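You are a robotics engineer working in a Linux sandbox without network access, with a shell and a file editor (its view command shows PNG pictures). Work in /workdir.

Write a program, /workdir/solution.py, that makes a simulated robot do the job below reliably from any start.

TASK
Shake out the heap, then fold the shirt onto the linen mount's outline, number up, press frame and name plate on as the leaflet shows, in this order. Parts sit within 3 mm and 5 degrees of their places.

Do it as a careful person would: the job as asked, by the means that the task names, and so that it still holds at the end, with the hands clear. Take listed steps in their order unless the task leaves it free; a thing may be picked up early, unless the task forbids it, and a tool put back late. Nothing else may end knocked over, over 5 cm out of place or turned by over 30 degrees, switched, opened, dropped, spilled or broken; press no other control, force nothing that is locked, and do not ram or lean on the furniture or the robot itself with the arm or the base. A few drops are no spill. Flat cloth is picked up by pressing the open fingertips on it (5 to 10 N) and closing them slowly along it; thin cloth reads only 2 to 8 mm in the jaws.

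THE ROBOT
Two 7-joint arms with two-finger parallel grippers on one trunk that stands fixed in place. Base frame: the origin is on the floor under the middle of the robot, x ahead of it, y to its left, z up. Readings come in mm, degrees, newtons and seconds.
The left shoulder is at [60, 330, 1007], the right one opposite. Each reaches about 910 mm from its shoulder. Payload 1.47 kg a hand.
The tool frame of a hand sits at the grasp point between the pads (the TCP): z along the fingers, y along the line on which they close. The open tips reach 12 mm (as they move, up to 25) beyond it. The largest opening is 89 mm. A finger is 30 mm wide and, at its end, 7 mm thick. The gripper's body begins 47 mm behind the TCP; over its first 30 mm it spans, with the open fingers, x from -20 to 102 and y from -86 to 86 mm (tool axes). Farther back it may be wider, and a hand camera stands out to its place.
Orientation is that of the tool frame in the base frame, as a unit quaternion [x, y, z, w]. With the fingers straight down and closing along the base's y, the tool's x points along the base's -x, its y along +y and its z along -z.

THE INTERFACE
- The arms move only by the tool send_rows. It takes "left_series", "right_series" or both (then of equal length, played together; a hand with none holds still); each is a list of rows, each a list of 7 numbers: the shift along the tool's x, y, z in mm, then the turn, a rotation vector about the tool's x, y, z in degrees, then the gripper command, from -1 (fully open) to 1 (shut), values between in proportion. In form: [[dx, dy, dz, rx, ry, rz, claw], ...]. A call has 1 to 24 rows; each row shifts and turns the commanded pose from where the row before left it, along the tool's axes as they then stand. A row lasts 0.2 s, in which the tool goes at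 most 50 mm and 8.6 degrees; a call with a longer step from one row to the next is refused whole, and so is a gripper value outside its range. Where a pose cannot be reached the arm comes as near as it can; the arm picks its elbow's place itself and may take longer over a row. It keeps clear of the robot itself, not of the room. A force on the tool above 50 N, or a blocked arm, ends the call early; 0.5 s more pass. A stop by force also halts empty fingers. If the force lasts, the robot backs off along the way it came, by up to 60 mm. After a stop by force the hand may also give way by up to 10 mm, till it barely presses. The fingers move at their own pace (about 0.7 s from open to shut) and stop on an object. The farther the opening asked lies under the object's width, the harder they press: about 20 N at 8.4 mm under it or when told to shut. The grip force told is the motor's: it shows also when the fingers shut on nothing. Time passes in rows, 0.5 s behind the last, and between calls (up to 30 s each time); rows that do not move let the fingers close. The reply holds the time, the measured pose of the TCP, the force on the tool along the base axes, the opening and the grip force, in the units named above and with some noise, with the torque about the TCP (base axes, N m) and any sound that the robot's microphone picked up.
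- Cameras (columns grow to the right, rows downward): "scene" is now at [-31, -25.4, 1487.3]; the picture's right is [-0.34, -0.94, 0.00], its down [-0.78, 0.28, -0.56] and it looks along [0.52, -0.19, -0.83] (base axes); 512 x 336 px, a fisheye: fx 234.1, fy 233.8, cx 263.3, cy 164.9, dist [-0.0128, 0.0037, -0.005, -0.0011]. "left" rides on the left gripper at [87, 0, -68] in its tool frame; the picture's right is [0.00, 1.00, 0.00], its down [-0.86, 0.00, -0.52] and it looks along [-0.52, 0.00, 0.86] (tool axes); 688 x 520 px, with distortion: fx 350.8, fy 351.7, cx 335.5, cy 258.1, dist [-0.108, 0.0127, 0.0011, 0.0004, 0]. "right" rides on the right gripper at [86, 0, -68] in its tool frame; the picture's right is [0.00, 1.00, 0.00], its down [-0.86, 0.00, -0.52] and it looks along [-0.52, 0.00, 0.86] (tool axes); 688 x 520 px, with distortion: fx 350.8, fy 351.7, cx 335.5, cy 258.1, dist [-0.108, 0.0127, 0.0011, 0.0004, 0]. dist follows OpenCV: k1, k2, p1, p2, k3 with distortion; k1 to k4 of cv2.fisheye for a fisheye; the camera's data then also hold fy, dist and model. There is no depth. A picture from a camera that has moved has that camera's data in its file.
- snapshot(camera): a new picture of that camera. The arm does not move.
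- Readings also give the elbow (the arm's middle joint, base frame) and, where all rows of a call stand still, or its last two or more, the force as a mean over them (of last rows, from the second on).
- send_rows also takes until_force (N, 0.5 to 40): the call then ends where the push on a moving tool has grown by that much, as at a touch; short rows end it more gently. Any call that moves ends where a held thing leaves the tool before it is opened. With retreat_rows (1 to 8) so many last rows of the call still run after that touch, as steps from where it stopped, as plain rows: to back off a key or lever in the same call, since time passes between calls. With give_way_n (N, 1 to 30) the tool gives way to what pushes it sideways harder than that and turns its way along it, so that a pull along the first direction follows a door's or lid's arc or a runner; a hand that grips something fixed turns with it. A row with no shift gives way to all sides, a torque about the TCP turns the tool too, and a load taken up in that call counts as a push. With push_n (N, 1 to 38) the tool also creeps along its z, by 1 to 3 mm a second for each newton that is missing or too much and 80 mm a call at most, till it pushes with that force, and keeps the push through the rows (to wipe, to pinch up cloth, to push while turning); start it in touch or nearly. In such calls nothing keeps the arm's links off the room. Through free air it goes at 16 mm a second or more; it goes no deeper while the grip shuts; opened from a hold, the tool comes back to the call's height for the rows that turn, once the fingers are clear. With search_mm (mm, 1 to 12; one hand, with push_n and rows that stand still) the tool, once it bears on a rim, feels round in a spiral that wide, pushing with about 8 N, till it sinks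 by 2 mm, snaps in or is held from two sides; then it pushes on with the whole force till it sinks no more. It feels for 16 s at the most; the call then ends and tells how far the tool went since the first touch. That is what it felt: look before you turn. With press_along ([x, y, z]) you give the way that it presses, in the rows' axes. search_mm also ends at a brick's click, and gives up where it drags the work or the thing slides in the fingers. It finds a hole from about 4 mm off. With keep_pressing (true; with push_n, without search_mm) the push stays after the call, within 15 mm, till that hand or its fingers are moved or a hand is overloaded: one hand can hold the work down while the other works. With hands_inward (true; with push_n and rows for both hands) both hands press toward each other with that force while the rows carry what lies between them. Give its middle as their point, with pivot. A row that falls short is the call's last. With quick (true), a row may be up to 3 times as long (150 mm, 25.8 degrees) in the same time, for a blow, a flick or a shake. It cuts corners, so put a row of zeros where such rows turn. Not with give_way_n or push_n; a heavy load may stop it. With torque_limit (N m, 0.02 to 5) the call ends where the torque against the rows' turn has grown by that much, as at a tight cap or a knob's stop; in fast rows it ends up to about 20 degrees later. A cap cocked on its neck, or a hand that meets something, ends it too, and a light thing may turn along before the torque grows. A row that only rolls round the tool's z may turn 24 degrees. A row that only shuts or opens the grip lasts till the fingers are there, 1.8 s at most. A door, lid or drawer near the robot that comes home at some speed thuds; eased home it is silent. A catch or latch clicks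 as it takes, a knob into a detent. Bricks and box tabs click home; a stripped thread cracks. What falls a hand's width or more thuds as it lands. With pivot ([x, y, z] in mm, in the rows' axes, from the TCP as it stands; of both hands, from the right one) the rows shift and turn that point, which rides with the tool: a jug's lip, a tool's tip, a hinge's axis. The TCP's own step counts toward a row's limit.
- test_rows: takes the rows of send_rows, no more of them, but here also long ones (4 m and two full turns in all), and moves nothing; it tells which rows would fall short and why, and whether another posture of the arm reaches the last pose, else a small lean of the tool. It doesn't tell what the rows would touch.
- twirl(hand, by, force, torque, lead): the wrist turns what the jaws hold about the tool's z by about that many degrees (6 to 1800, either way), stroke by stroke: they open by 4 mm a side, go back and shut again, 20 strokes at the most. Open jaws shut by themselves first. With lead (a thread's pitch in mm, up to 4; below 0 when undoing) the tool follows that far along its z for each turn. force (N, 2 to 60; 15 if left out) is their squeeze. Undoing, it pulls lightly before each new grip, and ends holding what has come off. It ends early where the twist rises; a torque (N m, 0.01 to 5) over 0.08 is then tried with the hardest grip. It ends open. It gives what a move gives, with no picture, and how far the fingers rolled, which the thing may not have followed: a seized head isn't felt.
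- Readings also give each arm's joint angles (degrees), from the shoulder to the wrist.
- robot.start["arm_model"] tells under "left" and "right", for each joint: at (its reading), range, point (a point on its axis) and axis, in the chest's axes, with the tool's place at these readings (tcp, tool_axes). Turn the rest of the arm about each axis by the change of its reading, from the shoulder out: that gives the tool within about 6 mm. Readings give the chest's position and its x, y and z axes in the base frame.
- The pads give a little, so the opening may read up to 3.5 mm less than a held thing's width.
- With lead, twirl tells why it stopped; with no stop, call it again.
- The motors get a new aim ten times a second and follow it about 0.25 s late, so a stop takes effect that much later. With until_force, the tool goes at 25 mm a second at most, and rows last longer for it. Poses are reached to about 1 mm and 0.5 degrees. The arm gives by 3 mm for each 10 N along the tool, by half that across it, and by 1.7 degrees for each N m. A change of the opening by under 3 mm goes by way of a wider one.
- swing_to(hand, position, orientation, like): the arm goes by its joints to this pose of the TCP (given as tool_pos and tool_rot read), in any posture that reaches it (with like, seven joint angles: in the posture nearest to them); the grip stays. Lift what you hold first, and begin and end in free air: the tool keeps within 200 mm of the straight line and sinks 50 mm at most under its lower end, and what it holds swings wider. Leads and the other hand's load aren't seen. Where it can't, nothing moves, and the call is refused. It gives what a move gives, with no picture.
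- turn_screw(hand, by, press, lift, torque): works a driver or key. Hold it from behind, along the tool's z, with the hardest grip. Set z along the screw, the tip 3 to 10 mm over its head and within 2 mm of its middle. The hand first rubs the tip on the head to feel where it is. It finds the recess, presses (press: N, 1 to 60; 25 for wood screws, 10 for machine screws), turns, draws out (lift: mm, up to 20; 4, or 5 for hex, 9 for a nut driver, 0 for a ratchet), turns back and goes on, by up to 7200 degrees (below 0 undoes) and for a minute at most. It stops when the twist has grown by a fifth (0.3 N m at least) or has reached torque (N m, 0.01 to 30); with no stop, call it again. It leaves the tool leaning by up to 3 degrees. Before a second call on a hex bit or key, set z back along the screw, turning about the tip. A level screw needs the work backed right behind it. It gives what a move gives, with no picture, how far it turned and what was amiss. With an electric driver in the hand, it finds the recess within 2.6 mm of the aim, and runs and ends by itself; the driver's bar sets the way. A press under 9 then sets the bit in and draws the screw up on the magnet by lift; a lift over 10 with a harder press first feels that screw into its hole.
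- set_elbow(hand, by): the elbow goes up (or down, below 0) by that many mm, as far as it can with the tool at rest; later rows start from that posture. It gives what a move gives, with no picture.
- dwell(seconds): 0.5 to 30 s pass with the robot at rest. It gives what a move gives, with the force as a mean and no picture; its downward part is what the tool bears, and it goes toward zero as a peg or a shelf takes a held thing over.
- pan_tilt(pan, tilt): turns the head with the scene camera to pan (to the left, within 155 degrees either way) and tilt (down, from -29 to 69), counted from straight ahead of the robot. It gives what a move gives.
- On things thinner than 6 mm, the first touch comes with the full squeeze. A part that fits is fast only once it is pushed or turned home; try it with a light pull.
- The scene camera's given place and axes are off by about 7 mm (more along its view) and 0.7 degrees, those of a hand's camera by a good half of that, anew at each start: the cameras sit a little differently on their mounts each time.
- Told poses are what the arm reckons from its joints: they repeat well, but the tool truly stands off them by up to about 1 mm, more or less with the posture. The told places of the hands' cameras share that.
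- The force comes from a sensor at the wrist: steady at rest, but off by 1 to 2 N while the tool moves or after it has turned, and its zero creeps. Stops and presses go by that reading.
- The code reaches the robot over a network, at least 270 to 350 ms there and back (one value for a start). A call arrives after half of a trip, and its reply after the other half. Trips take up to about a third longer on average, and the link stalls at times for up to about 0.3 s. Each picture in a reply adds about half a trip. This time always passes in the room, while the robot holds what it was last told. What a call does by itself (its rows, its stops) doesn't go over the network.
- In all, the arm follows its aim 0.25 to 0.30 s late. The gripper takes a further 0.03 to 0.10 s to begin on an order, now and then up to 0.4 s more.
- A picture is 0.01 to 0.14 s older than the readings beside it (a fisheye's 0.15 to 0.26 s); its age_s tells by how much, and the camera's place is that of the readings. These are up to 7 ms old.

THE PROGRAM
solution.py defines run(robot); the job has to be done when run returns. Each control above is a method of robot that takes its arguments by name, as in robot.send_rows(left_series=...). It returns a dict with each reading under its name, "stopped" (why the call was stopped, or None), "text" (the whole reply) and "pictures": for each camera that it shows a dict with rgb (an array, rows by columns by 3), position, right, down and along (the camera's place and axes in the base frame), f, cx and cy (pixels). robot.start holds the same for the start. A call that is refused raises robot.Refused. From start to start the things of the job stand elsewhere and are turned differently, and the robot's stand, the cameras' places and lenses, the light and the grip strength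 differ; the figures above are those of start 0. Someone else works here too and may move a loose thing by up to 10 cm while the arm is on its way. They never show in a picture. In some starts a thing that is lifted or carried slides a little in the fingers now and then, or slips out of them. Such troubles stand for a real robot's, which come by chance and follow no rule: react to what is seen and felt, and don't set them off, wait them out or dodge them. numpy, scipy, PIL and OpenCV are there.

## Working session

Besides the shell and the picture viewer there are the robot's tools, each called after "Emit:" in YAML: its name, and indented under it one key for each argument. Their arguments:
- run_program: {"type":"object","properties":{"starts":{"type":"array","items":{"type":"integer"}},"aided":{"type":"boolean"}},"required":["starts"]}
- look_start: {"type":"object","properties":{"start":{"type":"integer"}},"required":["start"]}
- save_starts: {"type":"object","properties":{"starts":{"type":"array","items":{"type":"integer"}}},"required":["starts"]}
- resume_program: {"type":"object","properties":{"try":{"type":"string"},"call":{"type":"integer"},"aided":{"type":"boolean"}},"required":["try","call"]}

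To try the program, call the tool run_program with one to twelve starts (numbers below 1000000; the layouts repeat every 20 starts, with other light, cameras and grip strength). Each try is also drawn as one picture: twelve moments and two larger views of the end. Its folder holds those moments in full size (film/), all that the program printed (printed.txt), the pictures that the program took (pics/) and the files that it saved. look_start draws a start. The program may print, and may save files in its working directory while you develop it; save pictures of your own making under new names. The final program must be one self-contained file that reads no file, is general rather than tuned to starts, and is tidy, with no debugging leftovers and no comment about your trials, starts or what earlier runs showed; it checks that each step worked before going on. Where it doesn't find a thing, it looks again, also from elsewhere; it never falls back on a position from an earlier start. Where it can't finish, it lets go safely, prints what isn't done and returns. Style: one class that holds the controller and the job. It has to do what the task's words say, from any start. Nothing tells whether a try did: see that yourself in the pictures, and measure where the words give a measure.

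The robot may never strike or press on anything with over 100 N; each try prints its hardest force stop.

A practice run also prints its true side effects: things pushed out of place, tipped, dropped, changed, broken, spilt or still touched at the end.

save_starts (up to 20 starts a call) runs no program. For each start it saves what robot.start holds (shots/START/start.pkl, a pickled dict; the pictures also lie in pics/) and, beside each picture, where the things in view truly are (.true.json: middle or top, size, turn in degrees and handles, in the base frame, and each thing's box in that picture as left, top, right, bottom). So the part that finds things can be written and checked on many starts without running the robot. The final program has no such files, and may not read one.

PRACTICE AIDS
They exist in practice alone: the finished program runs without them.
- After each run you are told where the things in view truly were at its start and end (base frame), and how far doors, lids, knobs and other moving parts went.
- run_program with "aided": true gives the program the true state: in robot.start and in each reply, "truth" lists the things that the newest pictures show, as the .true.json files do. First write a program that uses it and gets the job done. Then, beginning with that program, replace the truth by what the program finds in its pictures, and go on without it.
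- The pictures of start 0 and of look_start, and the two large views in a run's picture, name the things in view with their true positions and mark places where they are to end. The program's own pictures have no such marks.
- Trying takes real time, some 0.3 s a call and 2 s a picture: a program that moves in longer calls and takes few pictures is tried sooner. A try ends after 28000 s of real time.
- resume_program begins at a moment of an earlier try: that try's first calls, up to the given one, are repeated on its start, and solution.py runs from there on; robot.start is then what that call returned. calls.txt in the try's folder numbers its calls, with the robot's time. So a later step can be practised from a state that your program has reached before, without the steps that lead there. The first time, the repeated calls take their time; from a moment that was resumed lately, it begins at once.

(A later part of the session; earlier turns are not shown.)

View /tmp/g0.png

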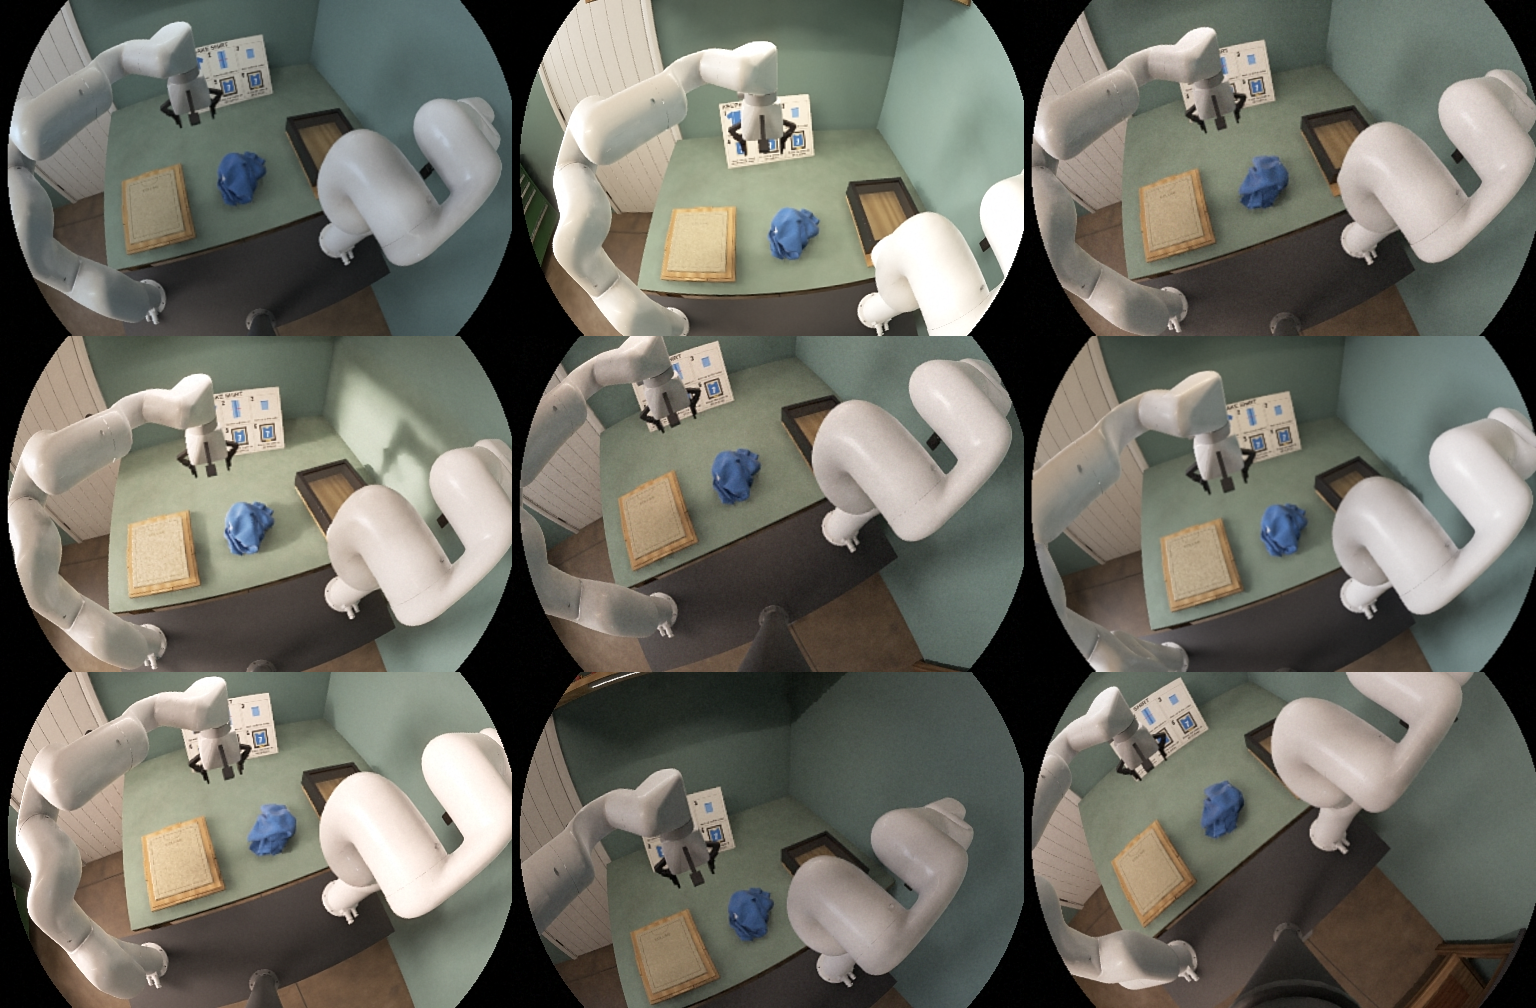

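```bash
cd /workdir; python3 -c "
import pickle,json,glob
import numpy as np, cv2
P=[pickle.load(open(f'shots/{s}/start.pkl','rb'))['pictures'] for s in range(20)]
ims=[P[s]['left']['rgb'] for s in [5,9,13,18]]+[P[s]['right']['rgb'] for s in [13,16]]
g=np.vstack([np.hstack(ims[r*3:r*3+3]) for r in range(2)])
cv2.imwrite(f'/tmp/g0.png',g[:,:,::-1])
for s in range(20):
    for t in json.load(open(f'shots/{s}/pics/000_scene.true.json'))['things']:
        if 'shirt' in t['name']: print(s,t)
for s in range(20):
  print(s,[(c,P[s][c]['f'],P[s][c]['cx'],P[s][c]['cy'],list(P[s][c]['dist'])[:2]) for c in P[s]])
"
```

```text
0 {'name': 'blue team shirt', 'centre': [399.0, -93.0, 770.0], 'corners': [[291.0, -92.0, 751.0], [439.0, -207.0, 748.0], [495.0, -137.0, 742.0], [385.0, -5.0, 749.0]], 'top_z': 838.0, 'own_corners': [[329.0, -101.0, 742.0], [383.0, -95.0, 741.0], [435.0, -195.0, 741.0], [339.0, -18.0, 741.0]], 'lies_open': 0.2, 'neck': [484.0, -119.0, 744.0], 'box': [217, 152, 267, 206]}
1 {'name': 'blue team shirt', 'centre': [399.0, -93.0, 770.0], 'corners': [[291.0, -92.0, 751.0], [439.0, -207.0, 748.0], [495.0, -137.0, 742.0], [385.0, -5.0, 749.0]], 'top_z': 838.0, 'own_corners': [[329.0, -101.0, 742.0], [383.0, -95.0, 741.0], [435.0, -195.0, 741.0], [339.0, -18.0, 741.0]], 'lies_open': 0.2, 'neck': [484.0, -119.0, 744.0], 'box': [255, 207, 309, 260]}
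2 {'name': 'blue team shirt', 'centre': [382.0, -118.0, 770.0], 'corners': [[285.0, -75.0, 742.0], [395.0, -207.0, 749.0], [489.0, -120.0, 751.0], [341.0, -5.0, 748.0]], 'top_z': 838.0, 'own_corners': [[452.0, -111.0, 742.0], [397.0, -117.0, 741.0], [345.0, -17.0, 741.0], [441.0, -194.0, 741.0]], 'lies_open': 0.2, 'neck': [296.0, -92.0, 744.0], 'box': [215, 156, 265, 210]}
3 {'name': 'blue team shirt', 'centre': [399.0, -93.0, 770.0], 'corners': [[291.0, -92.0, 751.0], [439.0, -207.0, 748.0], [495.0, -137.0, 742.0], [385.0, -5.0, 749.0]], 'top_z': 838.0, 'own_corners': [[329.0, -101.0, 742.0], [383.0, -95.0, 741.0], [435.0, -195.0, 741.0], [339.0, -18.0, 741.0]], 'lies_open': 0.2, 'neck': [484.0, -119.0, 744.0], 'box': [224, 166, 275, 220]}
4 {'name': 'blue team shirt', 'centre': [398.0, -93.0, 770.0], 'corners': [[291.0, -92.0, 751.0], [439.0, -207.0, 748.0], [495.0, -137.0, 742.0], [385.0, -5.0, 749.0]], 'top_z': 838.0, 'own_corners': [[329.0, -101.0, 742.0], [383.0, -95.0, 741.0], [435.0, -195.0, 741.0], [339.0, -18.0, 741.0]], 'lies_open': 0.2, 'neck': [484.0, -120.0, 744.0], 'box': [200, 113, 249, 169]}
5 {'name': 'blue team shirt', 'centre': [399.0, -193.0, 770.0], 'corners': [[291.0, -192.0, 751.0], [439.0, -307.0, 748.0], [495.0, -237.0, 742.0], [386.0, -105.0, 749.0]], 'top_z': 838.0, 'own_corners': [[329.0, -201.0, 742.0], [383.0, -195.0, 741.0], [435.0, -295.0, 741.0], [339.0, -118.0, 741.0]], 'lies_open': 0.2, 'neck': [484.0, -219.0, 744.0], 'box': [237, 168, 285, 221]}
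6 {'name': 'blue team shirt', 'centre': [381.0, -219.0, 770.0], 'corners': [[285.0, -175.0, 742.0], [395.0, -307.0, 749.0], [489.0, -220.0, 751.0], [341.0, -105.0, 748.0]], 'top_z': 838.0, 'own_corners': [[451.0, -211.0, 742.0], [397.0, -217.0, 741.0], [345.0, -117.0, 741.0], [441.0, -294.0, 741.0]], 'lies_open': 0.2, 'neck': [296.0, -192.0, 744.0], 'box': [247, 132, 296, 184]}
7 {'name': 'blue team shirt', 'centre': [398.0, -193.0, 770.0], 'corners': [[291.0, -192.0, 751.0], [439.0, -307.0, 748.0], [495.0, -237.0, 742.0], [385.0, -105.0, 749.0]], 'top_z': 838.0, 'own_corners': [[329.0, -201.0, 742.0], [383.0, -195.0, 741.0], [435.0, -295.0, 741.0], [339.0, -118.0, 741.0]], 'lies_open': 0.2, 'neck': [484.0, -220.0, 744.0], 'box': [215, 215, 262, 269]}
8 {'name': 'blue team shirt', 'centre': [382.0, -118.0, 770.0], 'corners': [[285.0, -75.0, 742.0], [395.0, -207.0, 749.0], [489.0, -120.0, 751.0], [341.0, -5.0, 748.0]], 'top_z': 838.0, 'own_corners': [[452.0, -111.0, 742.0], [397.0, -117.0, 741.0], [345.0, -17.0, 741.0], [441.0, -194.0, 741.0]], 'lies_open': 0.2, 'neck': [296.0, -92.0, 744.0], 'box': [177, 108, 221, 168]}
9 {'name': 'blue team shirt', 'centre': [382.0, -118.0, 770.0], 'corners': [[285.0, -75.0, 742.0], [395.0, -207.0, 749.0], [489.0, -120.0, 751.0], [341.0, -5.0, 748.0]], 'top_z': 838.0, 'own_corners': [[452.0, -111.0, 742.0], [397.0, -117.0, 741.0], [345.0, -17.0, 741.0], [441.0, -194.0, 741.0]], 'lies_open': 0.2, 'neck': [296.0, -92.0, 744.0], 'box': [254, 127, 308, 178]}
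10 {'name': 'blue team shirt', 'centre': [381.0, -119.0, 770.0], 'corners': [[285.0, -75.0, 742.0], [395.0, -207.0, 749.0], [489.0, -120.0, 751.0], [341.0, -5.0, 748.0]], 'top_z': 838.0, 'own_corners': [[451.0, -111.0, 742.0], [397.0, -117.0, 741.0], [345.0, -17.0, 741.0], [441.0, -194.0, 741.0]], 'lies_open': 0.2, 'neck': [296.0, -92.0, 744.0], 'box': [226, 185, 278, 237]}
10 {'name': 'shirt leaflet', 'centre': [883.0, -44.0, 873.0], 'size': [420.0, 193.0, 265.0], 'yaw': -96.0, 'tilt': 0, 'foot_top_z': [740.0, 1005.0], 'box': [161, 72, 257, 150]}
11 {'name': 'blue team shirt', 'centre': [382.0, -118.0, 770.0], 'corners': [[285.0, -75.0, 742.0], [395.0, -207.0, 749.0], [489.0, -120.0, 751.0], [341.0, -5.0, 748.0]], 'top_z': 838.0, 'own_corners': [[452.0, -111.0, 742.0], [397.0, -117.0, 741.0], [345.0, -17.0, 741.0], [441.0, -194.0, 741.0]], 'lies_open': 0.2, 'neck': [296.0, -92.0, 744.0], 'box': [217, 158, 266, 212]}
12 {'name': 'blue team shirt', 'centre': [399.0, -93.0, 770.0], 'corners': [[291.0, -92.0, 751.0], [439.0, -207.0, 748.0], [495.0, -137.0, 742.0], [385.0, -5.0, 749.0]], 'top_z': 838.0, 'own_corners': [[329.0, -101.0, 742.0], [383.0, -95.0, 741.0], [435.0, -195.0, 741.0], [339.0, -18.0, 741.0]], 'lies_open': 0.2, 'neck': [484.0, -119.0, 744.0], 'box': [238, 125, 290, 179]}
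13 {'name': 'blue team shirt', 'centre': [399.0, -193.0, 770.0], 'corners': [[291.0, -192.0, 751.0], [439.0, -307.0, 748.0], [495.0, -237.0, 742.0], [386.0, -105.0, 749.0]], 'top_z': 838.0, 'own_corners': [[329.0, -201.0, 742.0], [383.0, -195.0, 741.0], [435.0, -295.0, 741.0], [339.0, -118.0, 741.0]], 'lies_open': 0.2, 'neck': [484.0, -219.0, 744.0], 'box': [237, 103, 283, 156]}
14 {'name': 'blue team shirt', 'centre': [398.0, -193.0, 770.0], 'corners': [[291.0, -192.0, 751.0], [439.0, -307.0, 748.0], [495.0, -237.0, 742.0], [385.0, -105.0, 749.0]], 'top_z': 838.0, 'own_corners': [[329.0, -201.0, 742.0], [383.0, -195.0, 741.0], [435.0, -295.0, 741.0], [339.0, -118.0, 741.0]], 'lies_open': 0.2, 'neck': [484.0, -220.0, 744.0], 'box': [234, 154, 281, 208]}
15 {'name': 'blue team shirt', 'centre': [398.0, -93.0, 770.0], 'corners': [[291.0, -92.0, 751.0], [439.0, -207.0, 748.0], [495.0, -137.0, 742.0], [385.0, -5.0, 749.0]], 'top_z': 838.0, 'own_corners': [[329.0, -101.0, 742.0], [383.0, -95.0, 741.0], [435.0, -195.0, 741.0], [339.0, -18.0, 741.0]], 'lies_open': 0.2, 'neck': [484.0, -120.0, 744.0], 'box': [216, 134, 267, 190]}
16 {'name': 'blue team shirt', 'centre': [381.0, -18.0, 770.0], 'corners': [[285.0, 25.0, 742.0], [395.0, -107.0, 749.0], [489.0, -20.0, 751.0], [341.0, 95.0, 748.0]], 'top_z': 838.0, 'own_corners': [[451.0, -11.0, 742.0], [397.0, -17.0, 741.0], [345.0, 83.0, 741.0], [441.0, -94.0, 741.0]], 'lies_open': 0.2, 'neck': [296.0, 8.0, 744.0], 'box': [265, 170, 322, 221]}
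16 {'name': 'shirt leaflet', 'centre': [889.0, -31.0, 873.0], 'size': [420.0, 193.0, 265.0], 'yaw': -91.0, 'tilt': 0, 'foot_top_z': [740.0, 1005.0], 'box': [299, 56, 371, 132]}
17 {'name': 'blue team shirt', 'centre': [398.0, -93.0, 770.0], 'corners': [[291.0, -92.0, 751.0], [439.0, -207.0, 748.0], [495.0, -137.0, 742.0], [385.0, -5.0, 749.0]], 'top_z': 838.0, 'own_corners': [[329.0, -101.0, 742.0], [383.0, -95.0, 741.0], [435.0, -195.0, 741.0], [339.0, -18.0, 741.0]], 'lies_open': 0.2, 'neck': [484.0, -120.0, 744.0], 'box': [201, 150, 250, 207]}
18 {'name': 'blue team shirt', 'centre': [398.0, -93.0, 770.0], 'corners': [[291.0, -92.0, 751.0], [439.0, -207.0, 748.0], [495.0, -137.0, 742.0], [385.0, -5.0, 749.0]], 'top_z': 838.0, 'own_corners': [[329.0, -101.0, 742.0], [383.0, -95.0, 741.0], [435.0, -195.0, 741.0], [339.0, -18.0, 741.0]], 'lies_open': 0.2, 'neck': [484.0, -120.0, 744.0], 'box': [194, 142, 242, 199]}
19 {'name': 'blue team shirt', 'centre': [382.0, -218.0, 770.0], 'corners': [[285.0, -175.0, 742.0], [395.0, -307.0, 749.0], [489.0, -220.0, 751.0], [341.0, -105.0, 748.0]], 'top_z': 838.0, 'own_corners': [[452.0, -211.0, 742.0], [397.0, -217.0, 741.0], [345.0, -117.0, 741.0], [441.0, -294.0, 741.0]], 'lies_open': 0.2, 'neck': [296.0, -192.0, 744.0], 'box': [259, 127, 309, 178]}
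0 [('scene', 234.1, 263.3, 164.9, [np.float64(-0.0128), np.float64(0.0037)]), ('right', 350.8, 335.5, 258.1, [np.float64(-0.108), np.float64(0.0127)]), ('left', 350.8, 335.5, 258.1, [np.float64(-0.108), np.float64(0.0127)])]
1 [('scene', 234.1, 263.3, 164.9, [np.float64(-0.0128), np.float64(0.0037)]), ('right', 350.8, 335.5, 258.1, [np.float64(-0.108), np.float64(0.0127)]), ('left', 350.8, 335.5, 258.1, [np.float64(-0.108), np.float64(0.0127)])]
2 [('scene', 234.1, 263.3, 164.9, [np.float64(-0.0128), np.float64(0.0037)]), ('right', 350.8, 335.5, 258.1, [np.float64(-0.108), np.float64(0.0127)]), ('left', 350.8, 335.5, 258.1, [np.float64(-0.108), np.float64(0.0127)])]
3 [('scene', 234.1, 263.3, 164.9, [np.float64(-0.0128), np.float64(0.0037)]), ('right', 350.8, 335.5, 258.1, [np.float64(-0.108), np.float64(0.0127)]), ('left', 350.8, 335.5, 258.1, [np.float64(-0.108), np.float64(0.0127)])]
4 [('scene', 234.1, 263.3, 164.9, [np.float64(-0.0128), np.float64(0.0037)]), ('right', 350.8, 335.5, 258.1, [np.float64(-0.108), np.float64(0.0127)]), ('left', 350.8, 335.5, 258.1, [np.float64(-0.108), np.float64(0.0127)])]
5 [('scene', 234.1, 263.3, 164.9, [np.float64(-0.0128), np.float64(0.0037)]), ('right', 350.8, 335.5, 258.1, [np.float64(-0.108), np.float64(0.0127)]), ('left', 350.8, 335.5, 258.1, [np.float64(-0.108), np.float64(0.0127)])]
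6 [('scene', 234.1, 263.3, 164.9, [np.float64(-0.0128), np.float64(0.0037)]), ('right', 350.8, 335.5, 258.1, [np.float64(-0.108), np.float64(0.0127)]), ('left', 350.8, 335.5, 258.1, [np.float64(-0.108), np.float64(0.0127)])]
7 [('scene', 234.1, 263.3, 164.9, [np.float64(-0.0128), np.float64(0.0037)]), ('right', 350.8, 335.5, 258.1, [np.float64(-0.108), np.float64(0.0127)]), ('left', 350.8, 335.5, 258.1, [np.float64(-0.108), np.float64(0.0127)])]
8 [('scene', 234.1, 263.3, 164.9, [np.float64(-0.0128), np.float64(0.0037)]), ('right', 350.8, 335.5, 258.1, [np.float64(-0.108), np.float64(0.0127)]), ('left', 350.8, 335.5, 258.1, [np.float64(-0.108), np.float64(0.0127)])]
9 [('scene', 234.1, 263.3, 164.9, [np.float64(-0.0128), np.float64(0.0037)]), ('right', 350.8, 335.5, 258.1, [np.float64(-0.108), np.float64(0.0127)]), ('left', 350.8, 335.5, 258.1, [np.float64(-0.108), np.float64(0.0127)])]
10 [('scene', 234.1, 263.3, 164.9, [np.float64(-0.0128), np.float64(0.0037)]), ('right', 350.8, 335.5, 258.1, [np.float64(-0.108), np.float64(0.0127)]), ('left', 350.8, 335.5, 258.1, [np.float64(-0.108), np.float64(0.0127)])]
11 [('scene', 234.1, 263.3, 164.9, [np.float64(-0.0128), np.float64(0.0037)]), ('right', 350.8, 335.5, 258.1, [np.float64(-0.108), np.float64(0.0127)]), ('left', 350.8, 335.5, 258.1, [np.float64(-0.108), np.float64(0.0127)])]
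12 [('scene', 234.1, 263.3, 164.9, [np.float64(-0.0128), np.float64(0.0037)]), ('right', 350.8, 335.5, 258.1, [np.float64(-0.108), np.float64(0.0127)]), ('left', 350.8, 335.5, 258.1, [np.float64(-0.108), np.float64(0.0127)])]
13 [('scene', 234.1, 263.3, 164.9, [np.float64(-0.0128), np.float64(0.0037)]), ('right', 350.8, 335.5, 258.1, [np.float64(-0.108), np.float64(0.0127)]), ('left', 350.8, 335.5, 258.1, [np.float64(-0.108), np.float64(0.0127)])]
14 [('scene', 234.1, 263.3, 164.9, [np.float64(-0.0128), np.float64(0.0037)]), ('right', 350.8, 335.5, 258.1, [np.float64(-0.108), np.float64(0.0127)]), ('left', 350.8, 335.5, 258.1, [np.float64(-0.108), np.float64(0.0127)])]
15 [('scene', 234.1, 263.3, 164.9, [np.float64(-0.0128), np.float64(0.0037)]), ('right', 350.8, 335.5, 258.1, [np.float64(-0.108), np.float64(0.0127)]), ('left', 350.8, 335.5, 258.1, [np.float64(-0.108), np.float64(0.0127)])]
16 [('scene', 234.1, 263.3, 164.9, [np.float64(-0.0128), np.float64(0.0037)]), ('right', 350.8, 335.5, 258.1, [np.float64(-0.108), np.float64(0.0127)]), ('left', 350.8, 335.5, 258.1, [np.float64(-0.108), np.float64(0.0127)])]
17 [('scene', 234.1, 263.3, 164.9, [np.float64(-0.0128), np.float64(0.0037)]), ('right', 350.8, 335.5, 258.1, [np.float64(-0.108), np.float64(0.0127)]), ('left', 350.8, 335.5, 258.1, [np.float64(-0.108), np.float64(0.0127)])]
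18 [('scene', 234.1, 263.3, 164.9, [np.float64(-0.0128), np.float64(0.0037)]), ('right', 350.8, 335.5, 258.1, [np.float64(-0.108), np.float64(0.0127)]), ('left', 350.8, 335.5, 258.1, [np.float64(-0.108), np.float64(0.0127)])]
19 [('scene', 234.1, 263.3, 164.9, [np.float64(-0.0128), np.float64(0.0037)]), ('right', 350.8, 335.5, 258.1, [np.float64(-0.108), np.float64(0.0127)]), ('left', 350.8, 335.5, 258.1, [np.float64(-0.108), np.float64(0.0127)])]
```

View /tmp/g0.png

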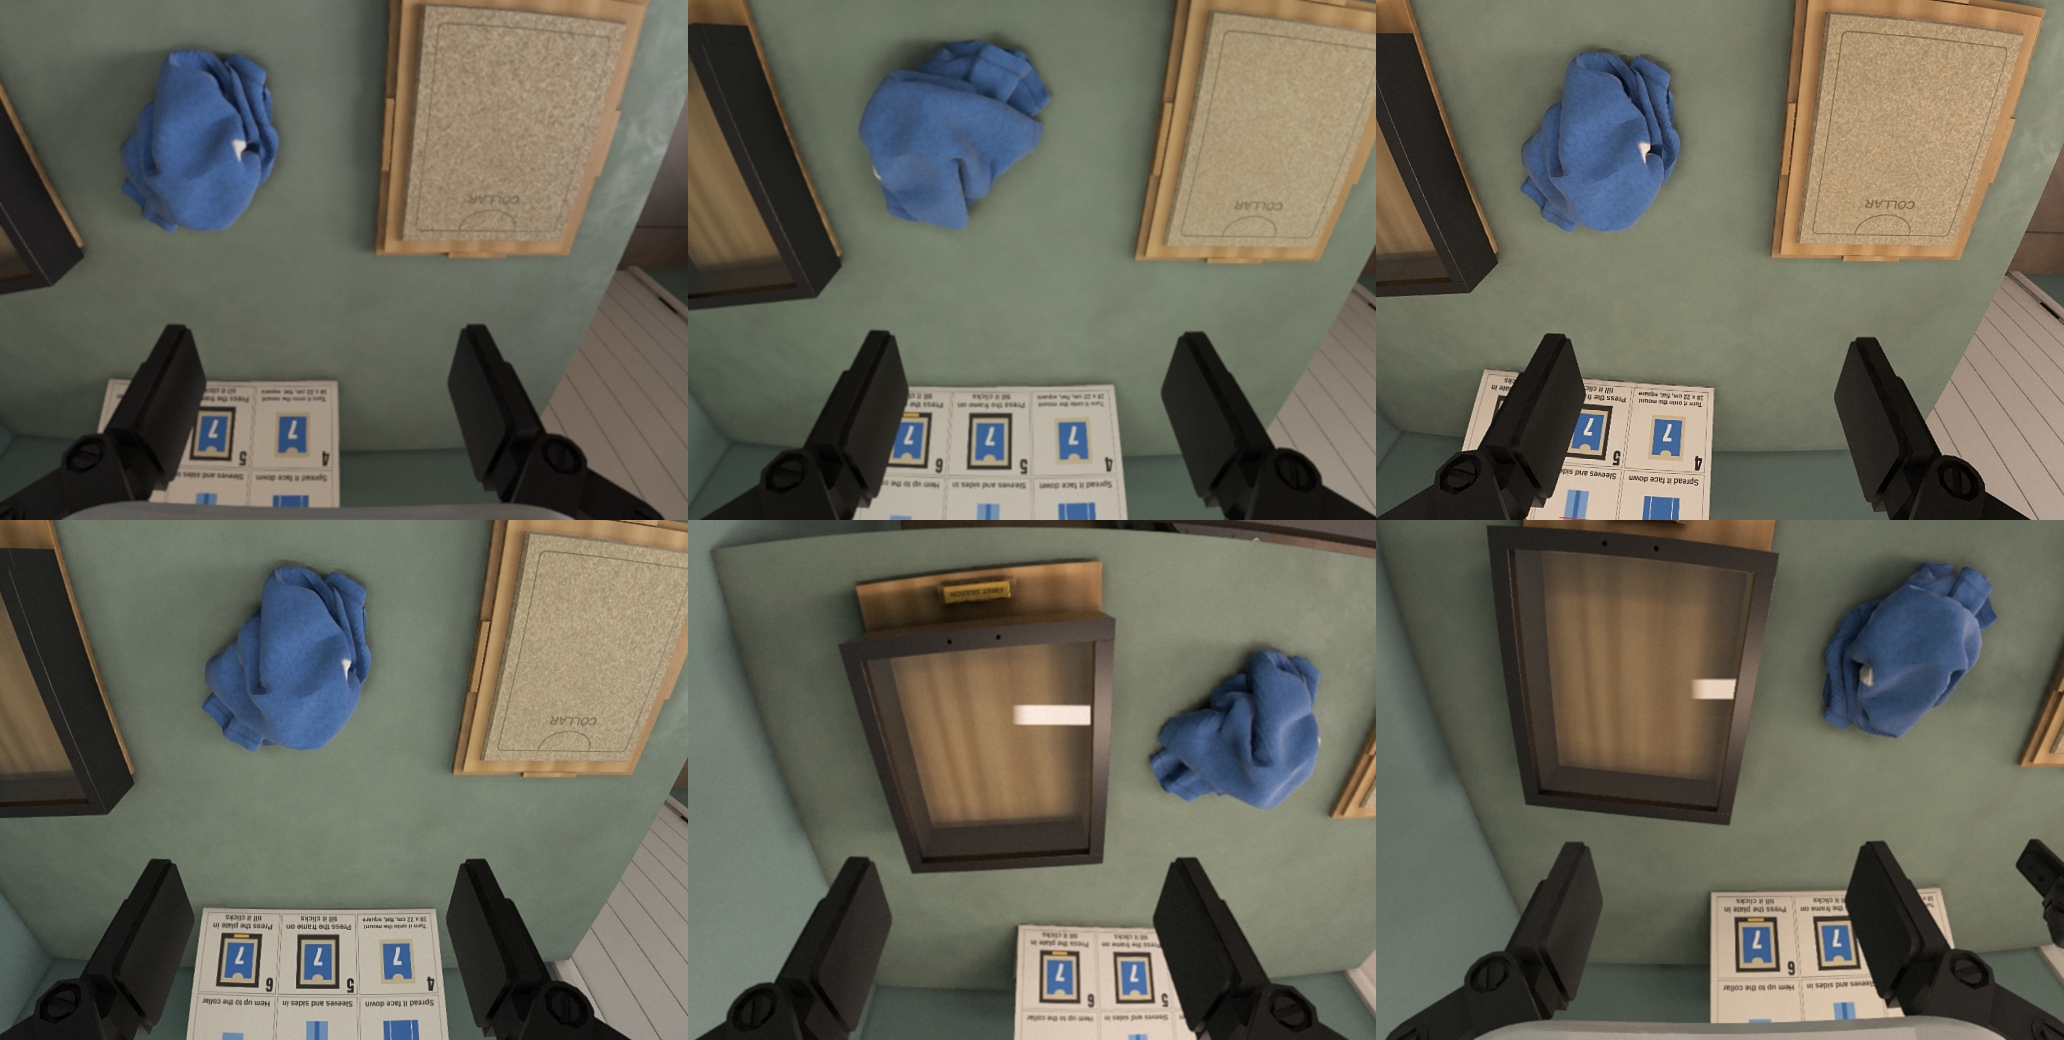

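```bash
mkdir -p /workdir/dev; cd /workdir; cat > dev/base.py <<'EOF'
import numpy as np, cv2, pickle, time, os
from scipy.spatial.transform import Rotation as Rot

HANDS = ("left", "right")
DOWN = np.diag([-1.0, 1.0, -1.0])

def rot(axis, deg):
    return Rot.from_euler(axis, deg, degrees=True).as_matrix()

def down(yaw=0.0, pitch=0.0, roll=0.0):
    """fingers down, pitched (positive: fingers point ahead), then yawed about the base z"""
    return rot("z", yaw) @ rot("y", -pitch) @ rot("x", roll) @ DOWN

class Base:
    def __init__(self, robot):
        self.robot = robot
        self.last = robot.start
        self.claw = {h: float(np.clip(1 - 2 * robot.start[h + "_finger_gap"] / 89.0, -1, 1)) for h in HANDS}
        for h in HANDS:
            if robot.start[h + "_finger_force"] > 5: self.claw[h] = 1.0
        self.n = 0
    def pos(self, h): return np.array(self.last[h + "_tool_pos"], float)
    def ori(self, h): return Rot.from_quat(self.last[h + "_tool_rot"]).as_matrix()
    def call(self, name, **kw):
        t = time.time()
        r = getattr(self.robot, name)(**kw)
        if "left_tool_pos" in r: self.last = r
        return r
    def log(self, tag=""):
        r = self.last
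        print(tag, "t", r["clock"], "stop", r["stopped"])
        for h in HANDS:
            print("    ", h, r[h + "_tool_pos"], r[h + "_tool_rot"], "F", r[h + "_force"], "gap", r[h + "_finger_gap"], r[h + "_finger_force"], "q", r[h+"_joint angles"])
    def snap(self, cam, name=None):
        r = self.call("snapshot", camera=cam)
        pic = r["pictures"][cam]
        if name:
            pickle.dump({"pic": pic, "truth": r.get("truth"), "state": {k: v for k, v in r.items() if k not in ("pictures",)}}, open(name + ".pkl", "wb"))
            cv2.imwrite(name + ".png", np.asarray(pic["rgb"])[:, :, ::-1])
        return pic
    def rows(self, h, poses):
        p, R = self.pos(h), self.ori(h)
        out = []
        for q, Q, c in poses:
            out.append([*map(float, R.T @ (q - p)), *map(float, Rot.from_matrix(R.T @ Q).as_rotvec(degrees=True)), float(c)])
            p, R = q, Q
        return out
    def move(self, step=45.0, turn=8.0, n=None, hold=0, claw=None, **kw):
        goals = {h: kw.pop(h) for h in HANDS if h in kw}
        need = 1
        lines = {}
        for h, (q, Q) in goals.items():
            p, R = self.pos(h), self.ori(h)
            q = p if q is None else np.array(q, float)
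            Q = R if Q is None else Q
            rv = Rot.from_matrix(R.T @ Q).as_rotvec(degrees=True)
            need = max(need, int(np.ceil(np.linalg.norm(q - p) / step)), int(np.ceil(np.linalg.norm(rv) / turn)))
            lines[h] = (p, R, q, rv)
            if claw is not None: self.claw[h] = claw
        n = max(n or 1, need)
        series = {}
        for h, (p, R, q, rv) in lines.items():
            poses = [(p + (q - p) * min(k / n, 1), R @ Rot.from_rotvec(rv * min(k / n, 1), degrees=True).as_matrix(), self.claw[h]) for k in range(1, n + 1 + hold)]
            series[h] = self.rows(h, poses)
        for i in range(0, n + hold, 24):
            r = self.call("send_rows", **{h + "_series": s[i:i + 24] for h, s in series.items()}, **kw)
            if r["stopped"]: break
        return r
EOF
cat > dev/e1.py <<'EOF'
def run(robot):
    b = Base(robot)
    print(os.getcwd(), os.listdir("."), os.path.exists("/workdir/dev/base.py"))
    print([k for k in dir(robot) if not k.startswith("_")])
    t=time.time()
    r = b.move(left=([560, -40, 980], down(0, 40)))
    print(r["text"], r.keys(), list(r["pictures"]), time.time()-t)
    b.snap("left", "leaflet1")
    r = b.move(left=([680, -40, 900], down(0, 30)))
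    b.log()
    b.snap("left", "leaflet2")
    r = b.move(left=([400, 250, 1000], down(0, -31)), right=([400,-460,1100], down(0,-31)))
    b.log()
    b.snap("left", "mount1"); b.snap("right", "frame1")
    r = b.move(left=([230, 250, 830], down(0, 0)), right=([250,-455,880], down(0,0)))
    b.log()
    b.snap("left", "mount2"); b.snap("right", "frame2")
    r = b.move(left=([300, 100, 880], down(60, 10)), right=([200,-455,860], down(0,0)))
    b.log()
    b.snap("left", "mount3"); b.snap("right", "frame3")
    t=time.time()
    b.snap("scene","scene1")
    print(time.time()-t)
    r = b.move(left=([380, -100, 1000], down(0, 0)), right=([300,-600,1100], down(0,0)))
    b.snap("left", "heap1")
EOF
cat dev/base.py dev/e1.py > solution.py
```

```text
(no output)
```

Emit:
run_program:
  starts: [0]
  aided: true

```text
start 0: the program ran to its end; ended at 21 s after 16 calls; force stops 0; side effects: none; picture: runs/002_start0/film.png
truly, at the start (base frame, mm): blue team shirt middle [399.0, -93.0, 770.0], its own corners (two of the hem, then the upper outer ends) [[329.0, -101.0, 742.0], [383.0, -95.0, 741.0], [435.0, -195.0, 741.0], [339.0, -18.0, 741.0]], the middle of its top edge [484.0, -119.0, 744.0], 20% lying open; glazed box frame middle [412.0, -461.0, 787.0], turned -92.0 degrees; name plate middle [238.0, -453.0, 757.0], turned -92.0 degrees; linen mount middle [380.0, 249.0, 759.0], turned -90.0 degrees; mounting pad middle [380.0, 249.0, 749.0], turned -90.0 degrees; box frame board middle [381.0, -460.0, 748.0], turned -92.0 degrees
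truly, at the end (base frame, mm): blue team shirt middle [399.0, -93.0, 770.0], its own corners (two of the hem, then the upper outer ends) [[329.0, -101.0, 742.0], [383.0, -95.0, 741.0], [435.0, -195.0, 741.0], [339.0, -18.0, 741.0]], the middle of its top edge [484.0, -119.0, 744.0], 20% lying open; glazed box frame middle [412.0, -461.0, 787.0], turned -92.0 degrees; name plate middle [238.0, -453.0, 757.0], turned -92.0 degrees; box frame board middle [381.0, -460.0, 748.0], turned -92.0 degrees; linen mount middle [380.0, 249.0, 759.0], turned -90.0 degrees; mounting pad middle [380.0, 249.0, 749.0], turned -90.0 degrees
fused', 'start']
clock: 1.8
left_tool_pos: [560.0, -40.2, 979.9]
left_tool_rot: [0.002, 0.94, 0.001, 0.342]
left_force: [0.2, 0.0, 0.2]
left_ft_torque: [0.01, 0.04, -0.01]
left_finger_gap: 89.0
left_finger_force: 0.0
left_joint angles: [32.2, 12.5, 10.6, 110.8, -51.6, 36.4, -101.0]
left_elbow: [151.0, 261.0, 1282.1]
right_tool_pos: [84.8, -622.6, 1005.3]
right_tool_rot: [0.0, 1.0, 0.0, 0.0]
right_force: [-0.1, -0.2, -0.2]
right_ft_torque: [0.04, -0.03, 0.0]
right_finger_gap: 89.0
right_finger_force: 0.0
right_joint angles: [-81.9, -36.7, -2.6, 142.9, -1.6, 73.8, 96.5]
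right_elbow: [39.1, -198.9, 1273.0]
left joints allow a turn about the tool's z of: [70.0, -280.0]
chest position: [-0.1, 0.0, 1006.9]
chest axes: [[1.0, 0.0, 0.0], [0.0, 1.0, 0.0], [0.0, 0.0, 1.0]]
head pan, tilt: [-19.7, 56.3] dict_keys(['stopped', 'text', 'clock', 'left_tool_pos', 'left_tool_rot', 'left_force', 'left_ft_torque', 'left_finger_gap', 'left_finger_force', 'left_joint angles', 'left_elbow', 'right_tool_pos', 'right_tool_rot', 'right_force', 'right_ft_torque', 'right_finger_gap', 'right_finger_force', 'right_joint angles', 'right_elbow', "left joints allow a turn about the tool's z of", 'chest position', 'chest axes', 'head pan, tilt', 'truth', 'pictures']) [] 1.3410005569458008
 t 4.2 stop None
     left [680.1, -40.0, 899.2] [-0.004, 0.966, -0.001, 0.257] F [-0.1, 0.2, -0.1] gap 89.0 0.0 q [24.5, 38.7, 12.7, 83.2, -39.1, 39.2, -120.2]
     right [84.6, -622.6, 1005.2] [0.0, 1.0, 0.0, 0.0] F [0.2, -0.2, 0.2] gap 89.0 0.1 q [-81.9, -36.7, -2.7, 142.9, -1.7, 73.8, 96.4]
 t 8.3 stop None
     left [400.7, 250.8, 999.4] [0.002, 0.964, -0.001, -0.267] F [-0.1, -0.2, 0.0] gap 89.0 0.1 q [-10.1, 1.7, 19.8, 109.1, 4.6, 99.7, -170.8]
     right [399.0, -459.7, 1099.8] [0.001, 0.964, -0.001, -0.266] F [-0.2, 0.0, 0.2] gap 89.0 0.0 q [-68.9, 6.2, 57.7, 90.5, -11.7, 116.5, 167.8]
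 t 12.3 stop None
     left [230.6, 250.0, 830.6] [0.002, 1.0, 0.002, 0.001] F [-0.2, 0.2, 0.0] gap 89.0 0.1 q [14.2, -55.8, 17.2, 180.9, 17.1, 55.0, -166.1]
     right [251.1, -454.8, 881.2] [0.001, 1.0, 0.002, -0.001] F [0.2, 0.0, -0.2] gap 89.0 0.1 q [-60.3, -52.0, 28.7, 168.1, 25.3, 62.7, 126.2]
 t 16.6 stop None
     left [300.3, 101.3, 879.5] [-0.5, 0.862, 0.043, 0.077] F [-0.4, -0.4, -0.1] gap 89.0 0.0 q [-8.4, -31.0, 56.9, 149.3, 19.8, 53.0, -88.7]
     right [199.7, -454.7, 859.0] [-0.003, 1.0, 0.001, 0.0] F [0.0, 0.1, -0.1] gap 89.0 0.1 q [-60.1, -62.6, 23.0, 177.2, 22.5, 65.2, 120.7]
1.3687756061553955
```

```bash
cd /workdir; ls -R runs | head -70; head -c 600 runs/002_start0/printed.txt; cat runs/002_start0/calls.txt
```

```text
runs:
002_start0

runs/002_start0:
calls.txt
film
film.png
frame1.pkl
frame1.png
frame2.pkl
frame2.png
frame3.pkl
frame3.png
heap1.pkl
heap1.png
leaflet1.pkl
leaflet1.png
leaflet2.pkl
leaflet2.png
mount1.pkl
mount1.png
mount2.pkl
mount2.png
mount3.pkl
mount3.png
pics
printed.txt
scene1.pkl
scene1.png
solution.py

runs/002_start0/film:
00_0s.png
01_0s.png
02_8s.png
03_8s.png
04_8s.png
05_17s.png
06_17s.png
07_18s.png
08_18s.png
09_18s.png
10_21s.png
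11_21s.png

runs/002_start0/pics:
000_left.json
000_left.png
000_right.json
000_right.png
000_scene.json
000_scene.png
002_left.json
002_left.png
004_left.json
004_left.png
007_left.json
007_left.png
008_right.json
008_right.png
010_left.json
010_left.png
011_right.json
011_right.png
014_left.json
014_left.png
015_right.json
015_right.png
016_scene.json
016_scene.png
/workdir/runs/002_start0 ['.link', 'solution.py', 'printed.txt', 'pics'] True
['Refused', 'start']
clock: 1.8
left_tool_pos: [560.0, -40.2, 979.9]
left_tool_rot: [0.002, 0.94, 0.001, 0.342]
left_force: [0.2, 0.0, 0.2]
left_ft_torque: [0.01, 0.04, -0.01]
left_finger_gap: 89.0
left_finger_force: 0.0
left_joint angles: [32.2, 12.5, 10.6, 110.8, -51.6, 36.4, -101.0]
left_elbow: [151.0, 261.0, 1282.1]
right_tool_pos: [84.8, -622.6, 1005.3]
right_tool_rot: [0.0, 1.0, 0.0, 0.0]
right_force: [-0.1, -0.2, -0.2]
right_ft_torque: [0.04, -0.03, 0.0]
right_finger_gap: 89.0
right_finger_force: 0.0
right_joi1 1.8 s send_rows
2 2.1 s snapshot
3 4.2 s send_rows
4 4.5 s snapshot
5 8.3 s send_rows
6 8.7 s snapshot
7 9.2 s snapshot
8 12.3 s send_rows
9 12.6 s snapshot
10 13.1 s snapshot
11 16.6 s send_rows
12 17.0 s snapshot
13 17.5 s snapshot
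14 18.0 s snapshot
15 20.6 s send_rows
16 21.0 s snapshot
```

View /workdir/runs/002_start0/film.png

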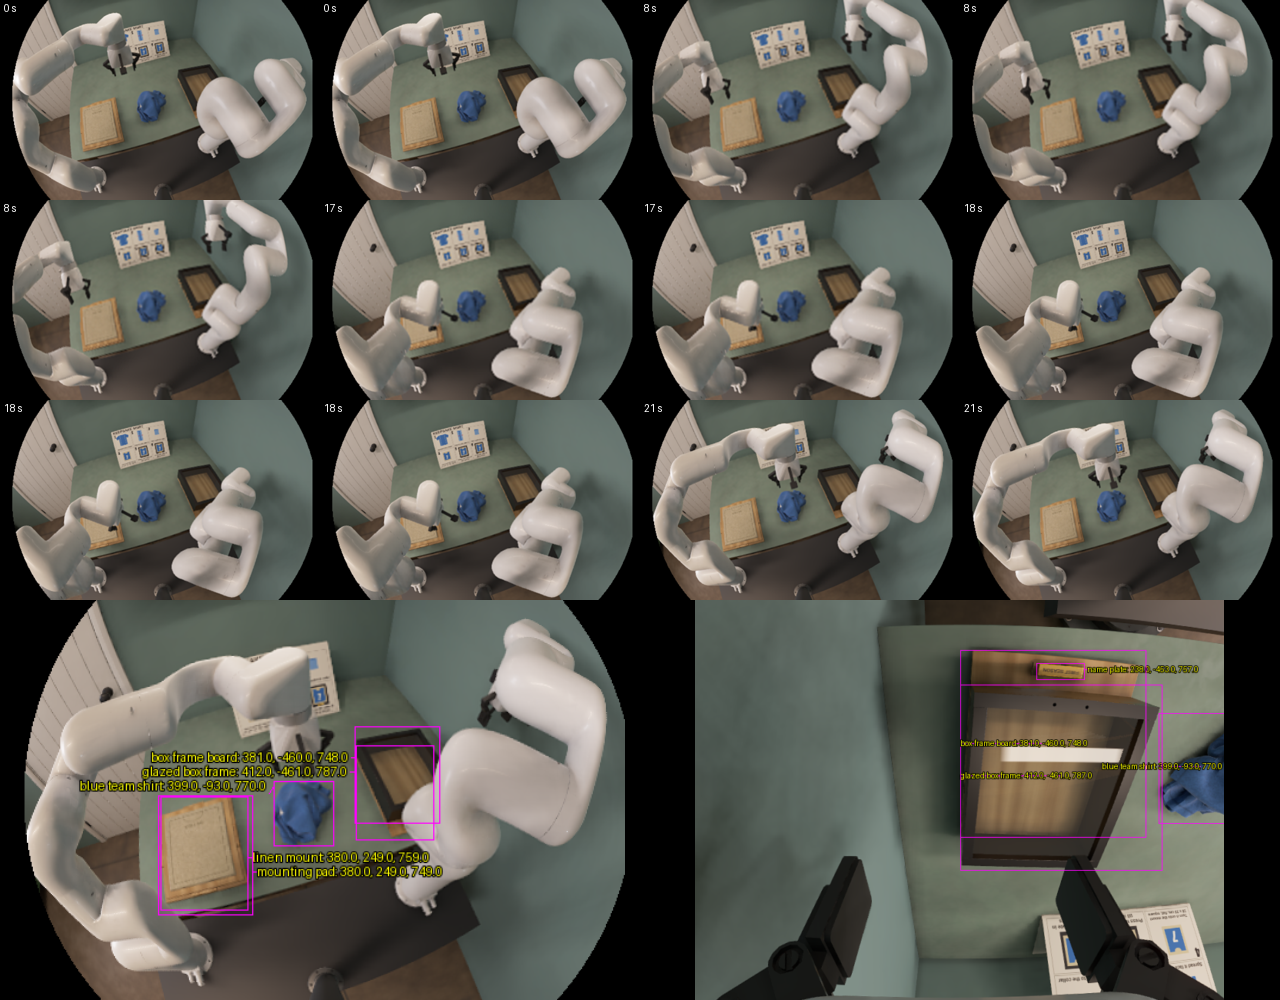

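```bash
cd /workdir; cat > dev/grid.py <<'EOF'
import sys, cv2, numpy as np, glob, os
# usage: grid.py out cols scale files...
out, cols, sc = sys.argv[1], int(sys.argv[2]), float(sys.argv[3])
ims=[]
for f in sys.argv[4:]:
    flip = f.endswith('@')
    f=f.rstrip('@')
    im=cv2.imread(f)
    if im is None: continue
    if flip: im=im[::-1,::-1].copy()
    im=cv2.resize(im,None,fx=sc,fy=sc,interpolation=cv2.INTER_AREA if sc<1 else cv2.INTER_CUBIC)
    p=f.split('/')
    cv2.putText(im,(p[-2][:14]+'/' if len(p)>1 else '')+p[-1][:-4],(3,13),0,0.42,(0,255,255),1,cv2.LINE_AA)
    ims.append(im)
H=max(i.shape[0] for i in ims);W=max(i.shape[1] for i in ims)
rows=-(-len(ims)//cols)
g=np.zeros((rows*H,cols*W,3),np.uint8)
for k,i in enumerate(ims):
    g[k//cols*H:k//cols*H+i.shape[0],k%cols*W:k%cols*W+i.shape[1]]=i
cv2.imwrite(out,g)
EOF
R=runs/002_start0; python3 dev/grid.py /tmp/a.png 2 1.4 $R/leaflet1.png@ $R/leaflet2.png@;  python3 dev/grid.py /tmp/b.png 3 1 $R/mount{1,2,3}.png@ $R/frame{1,2,3}.png@
```

```text
(no output)
```

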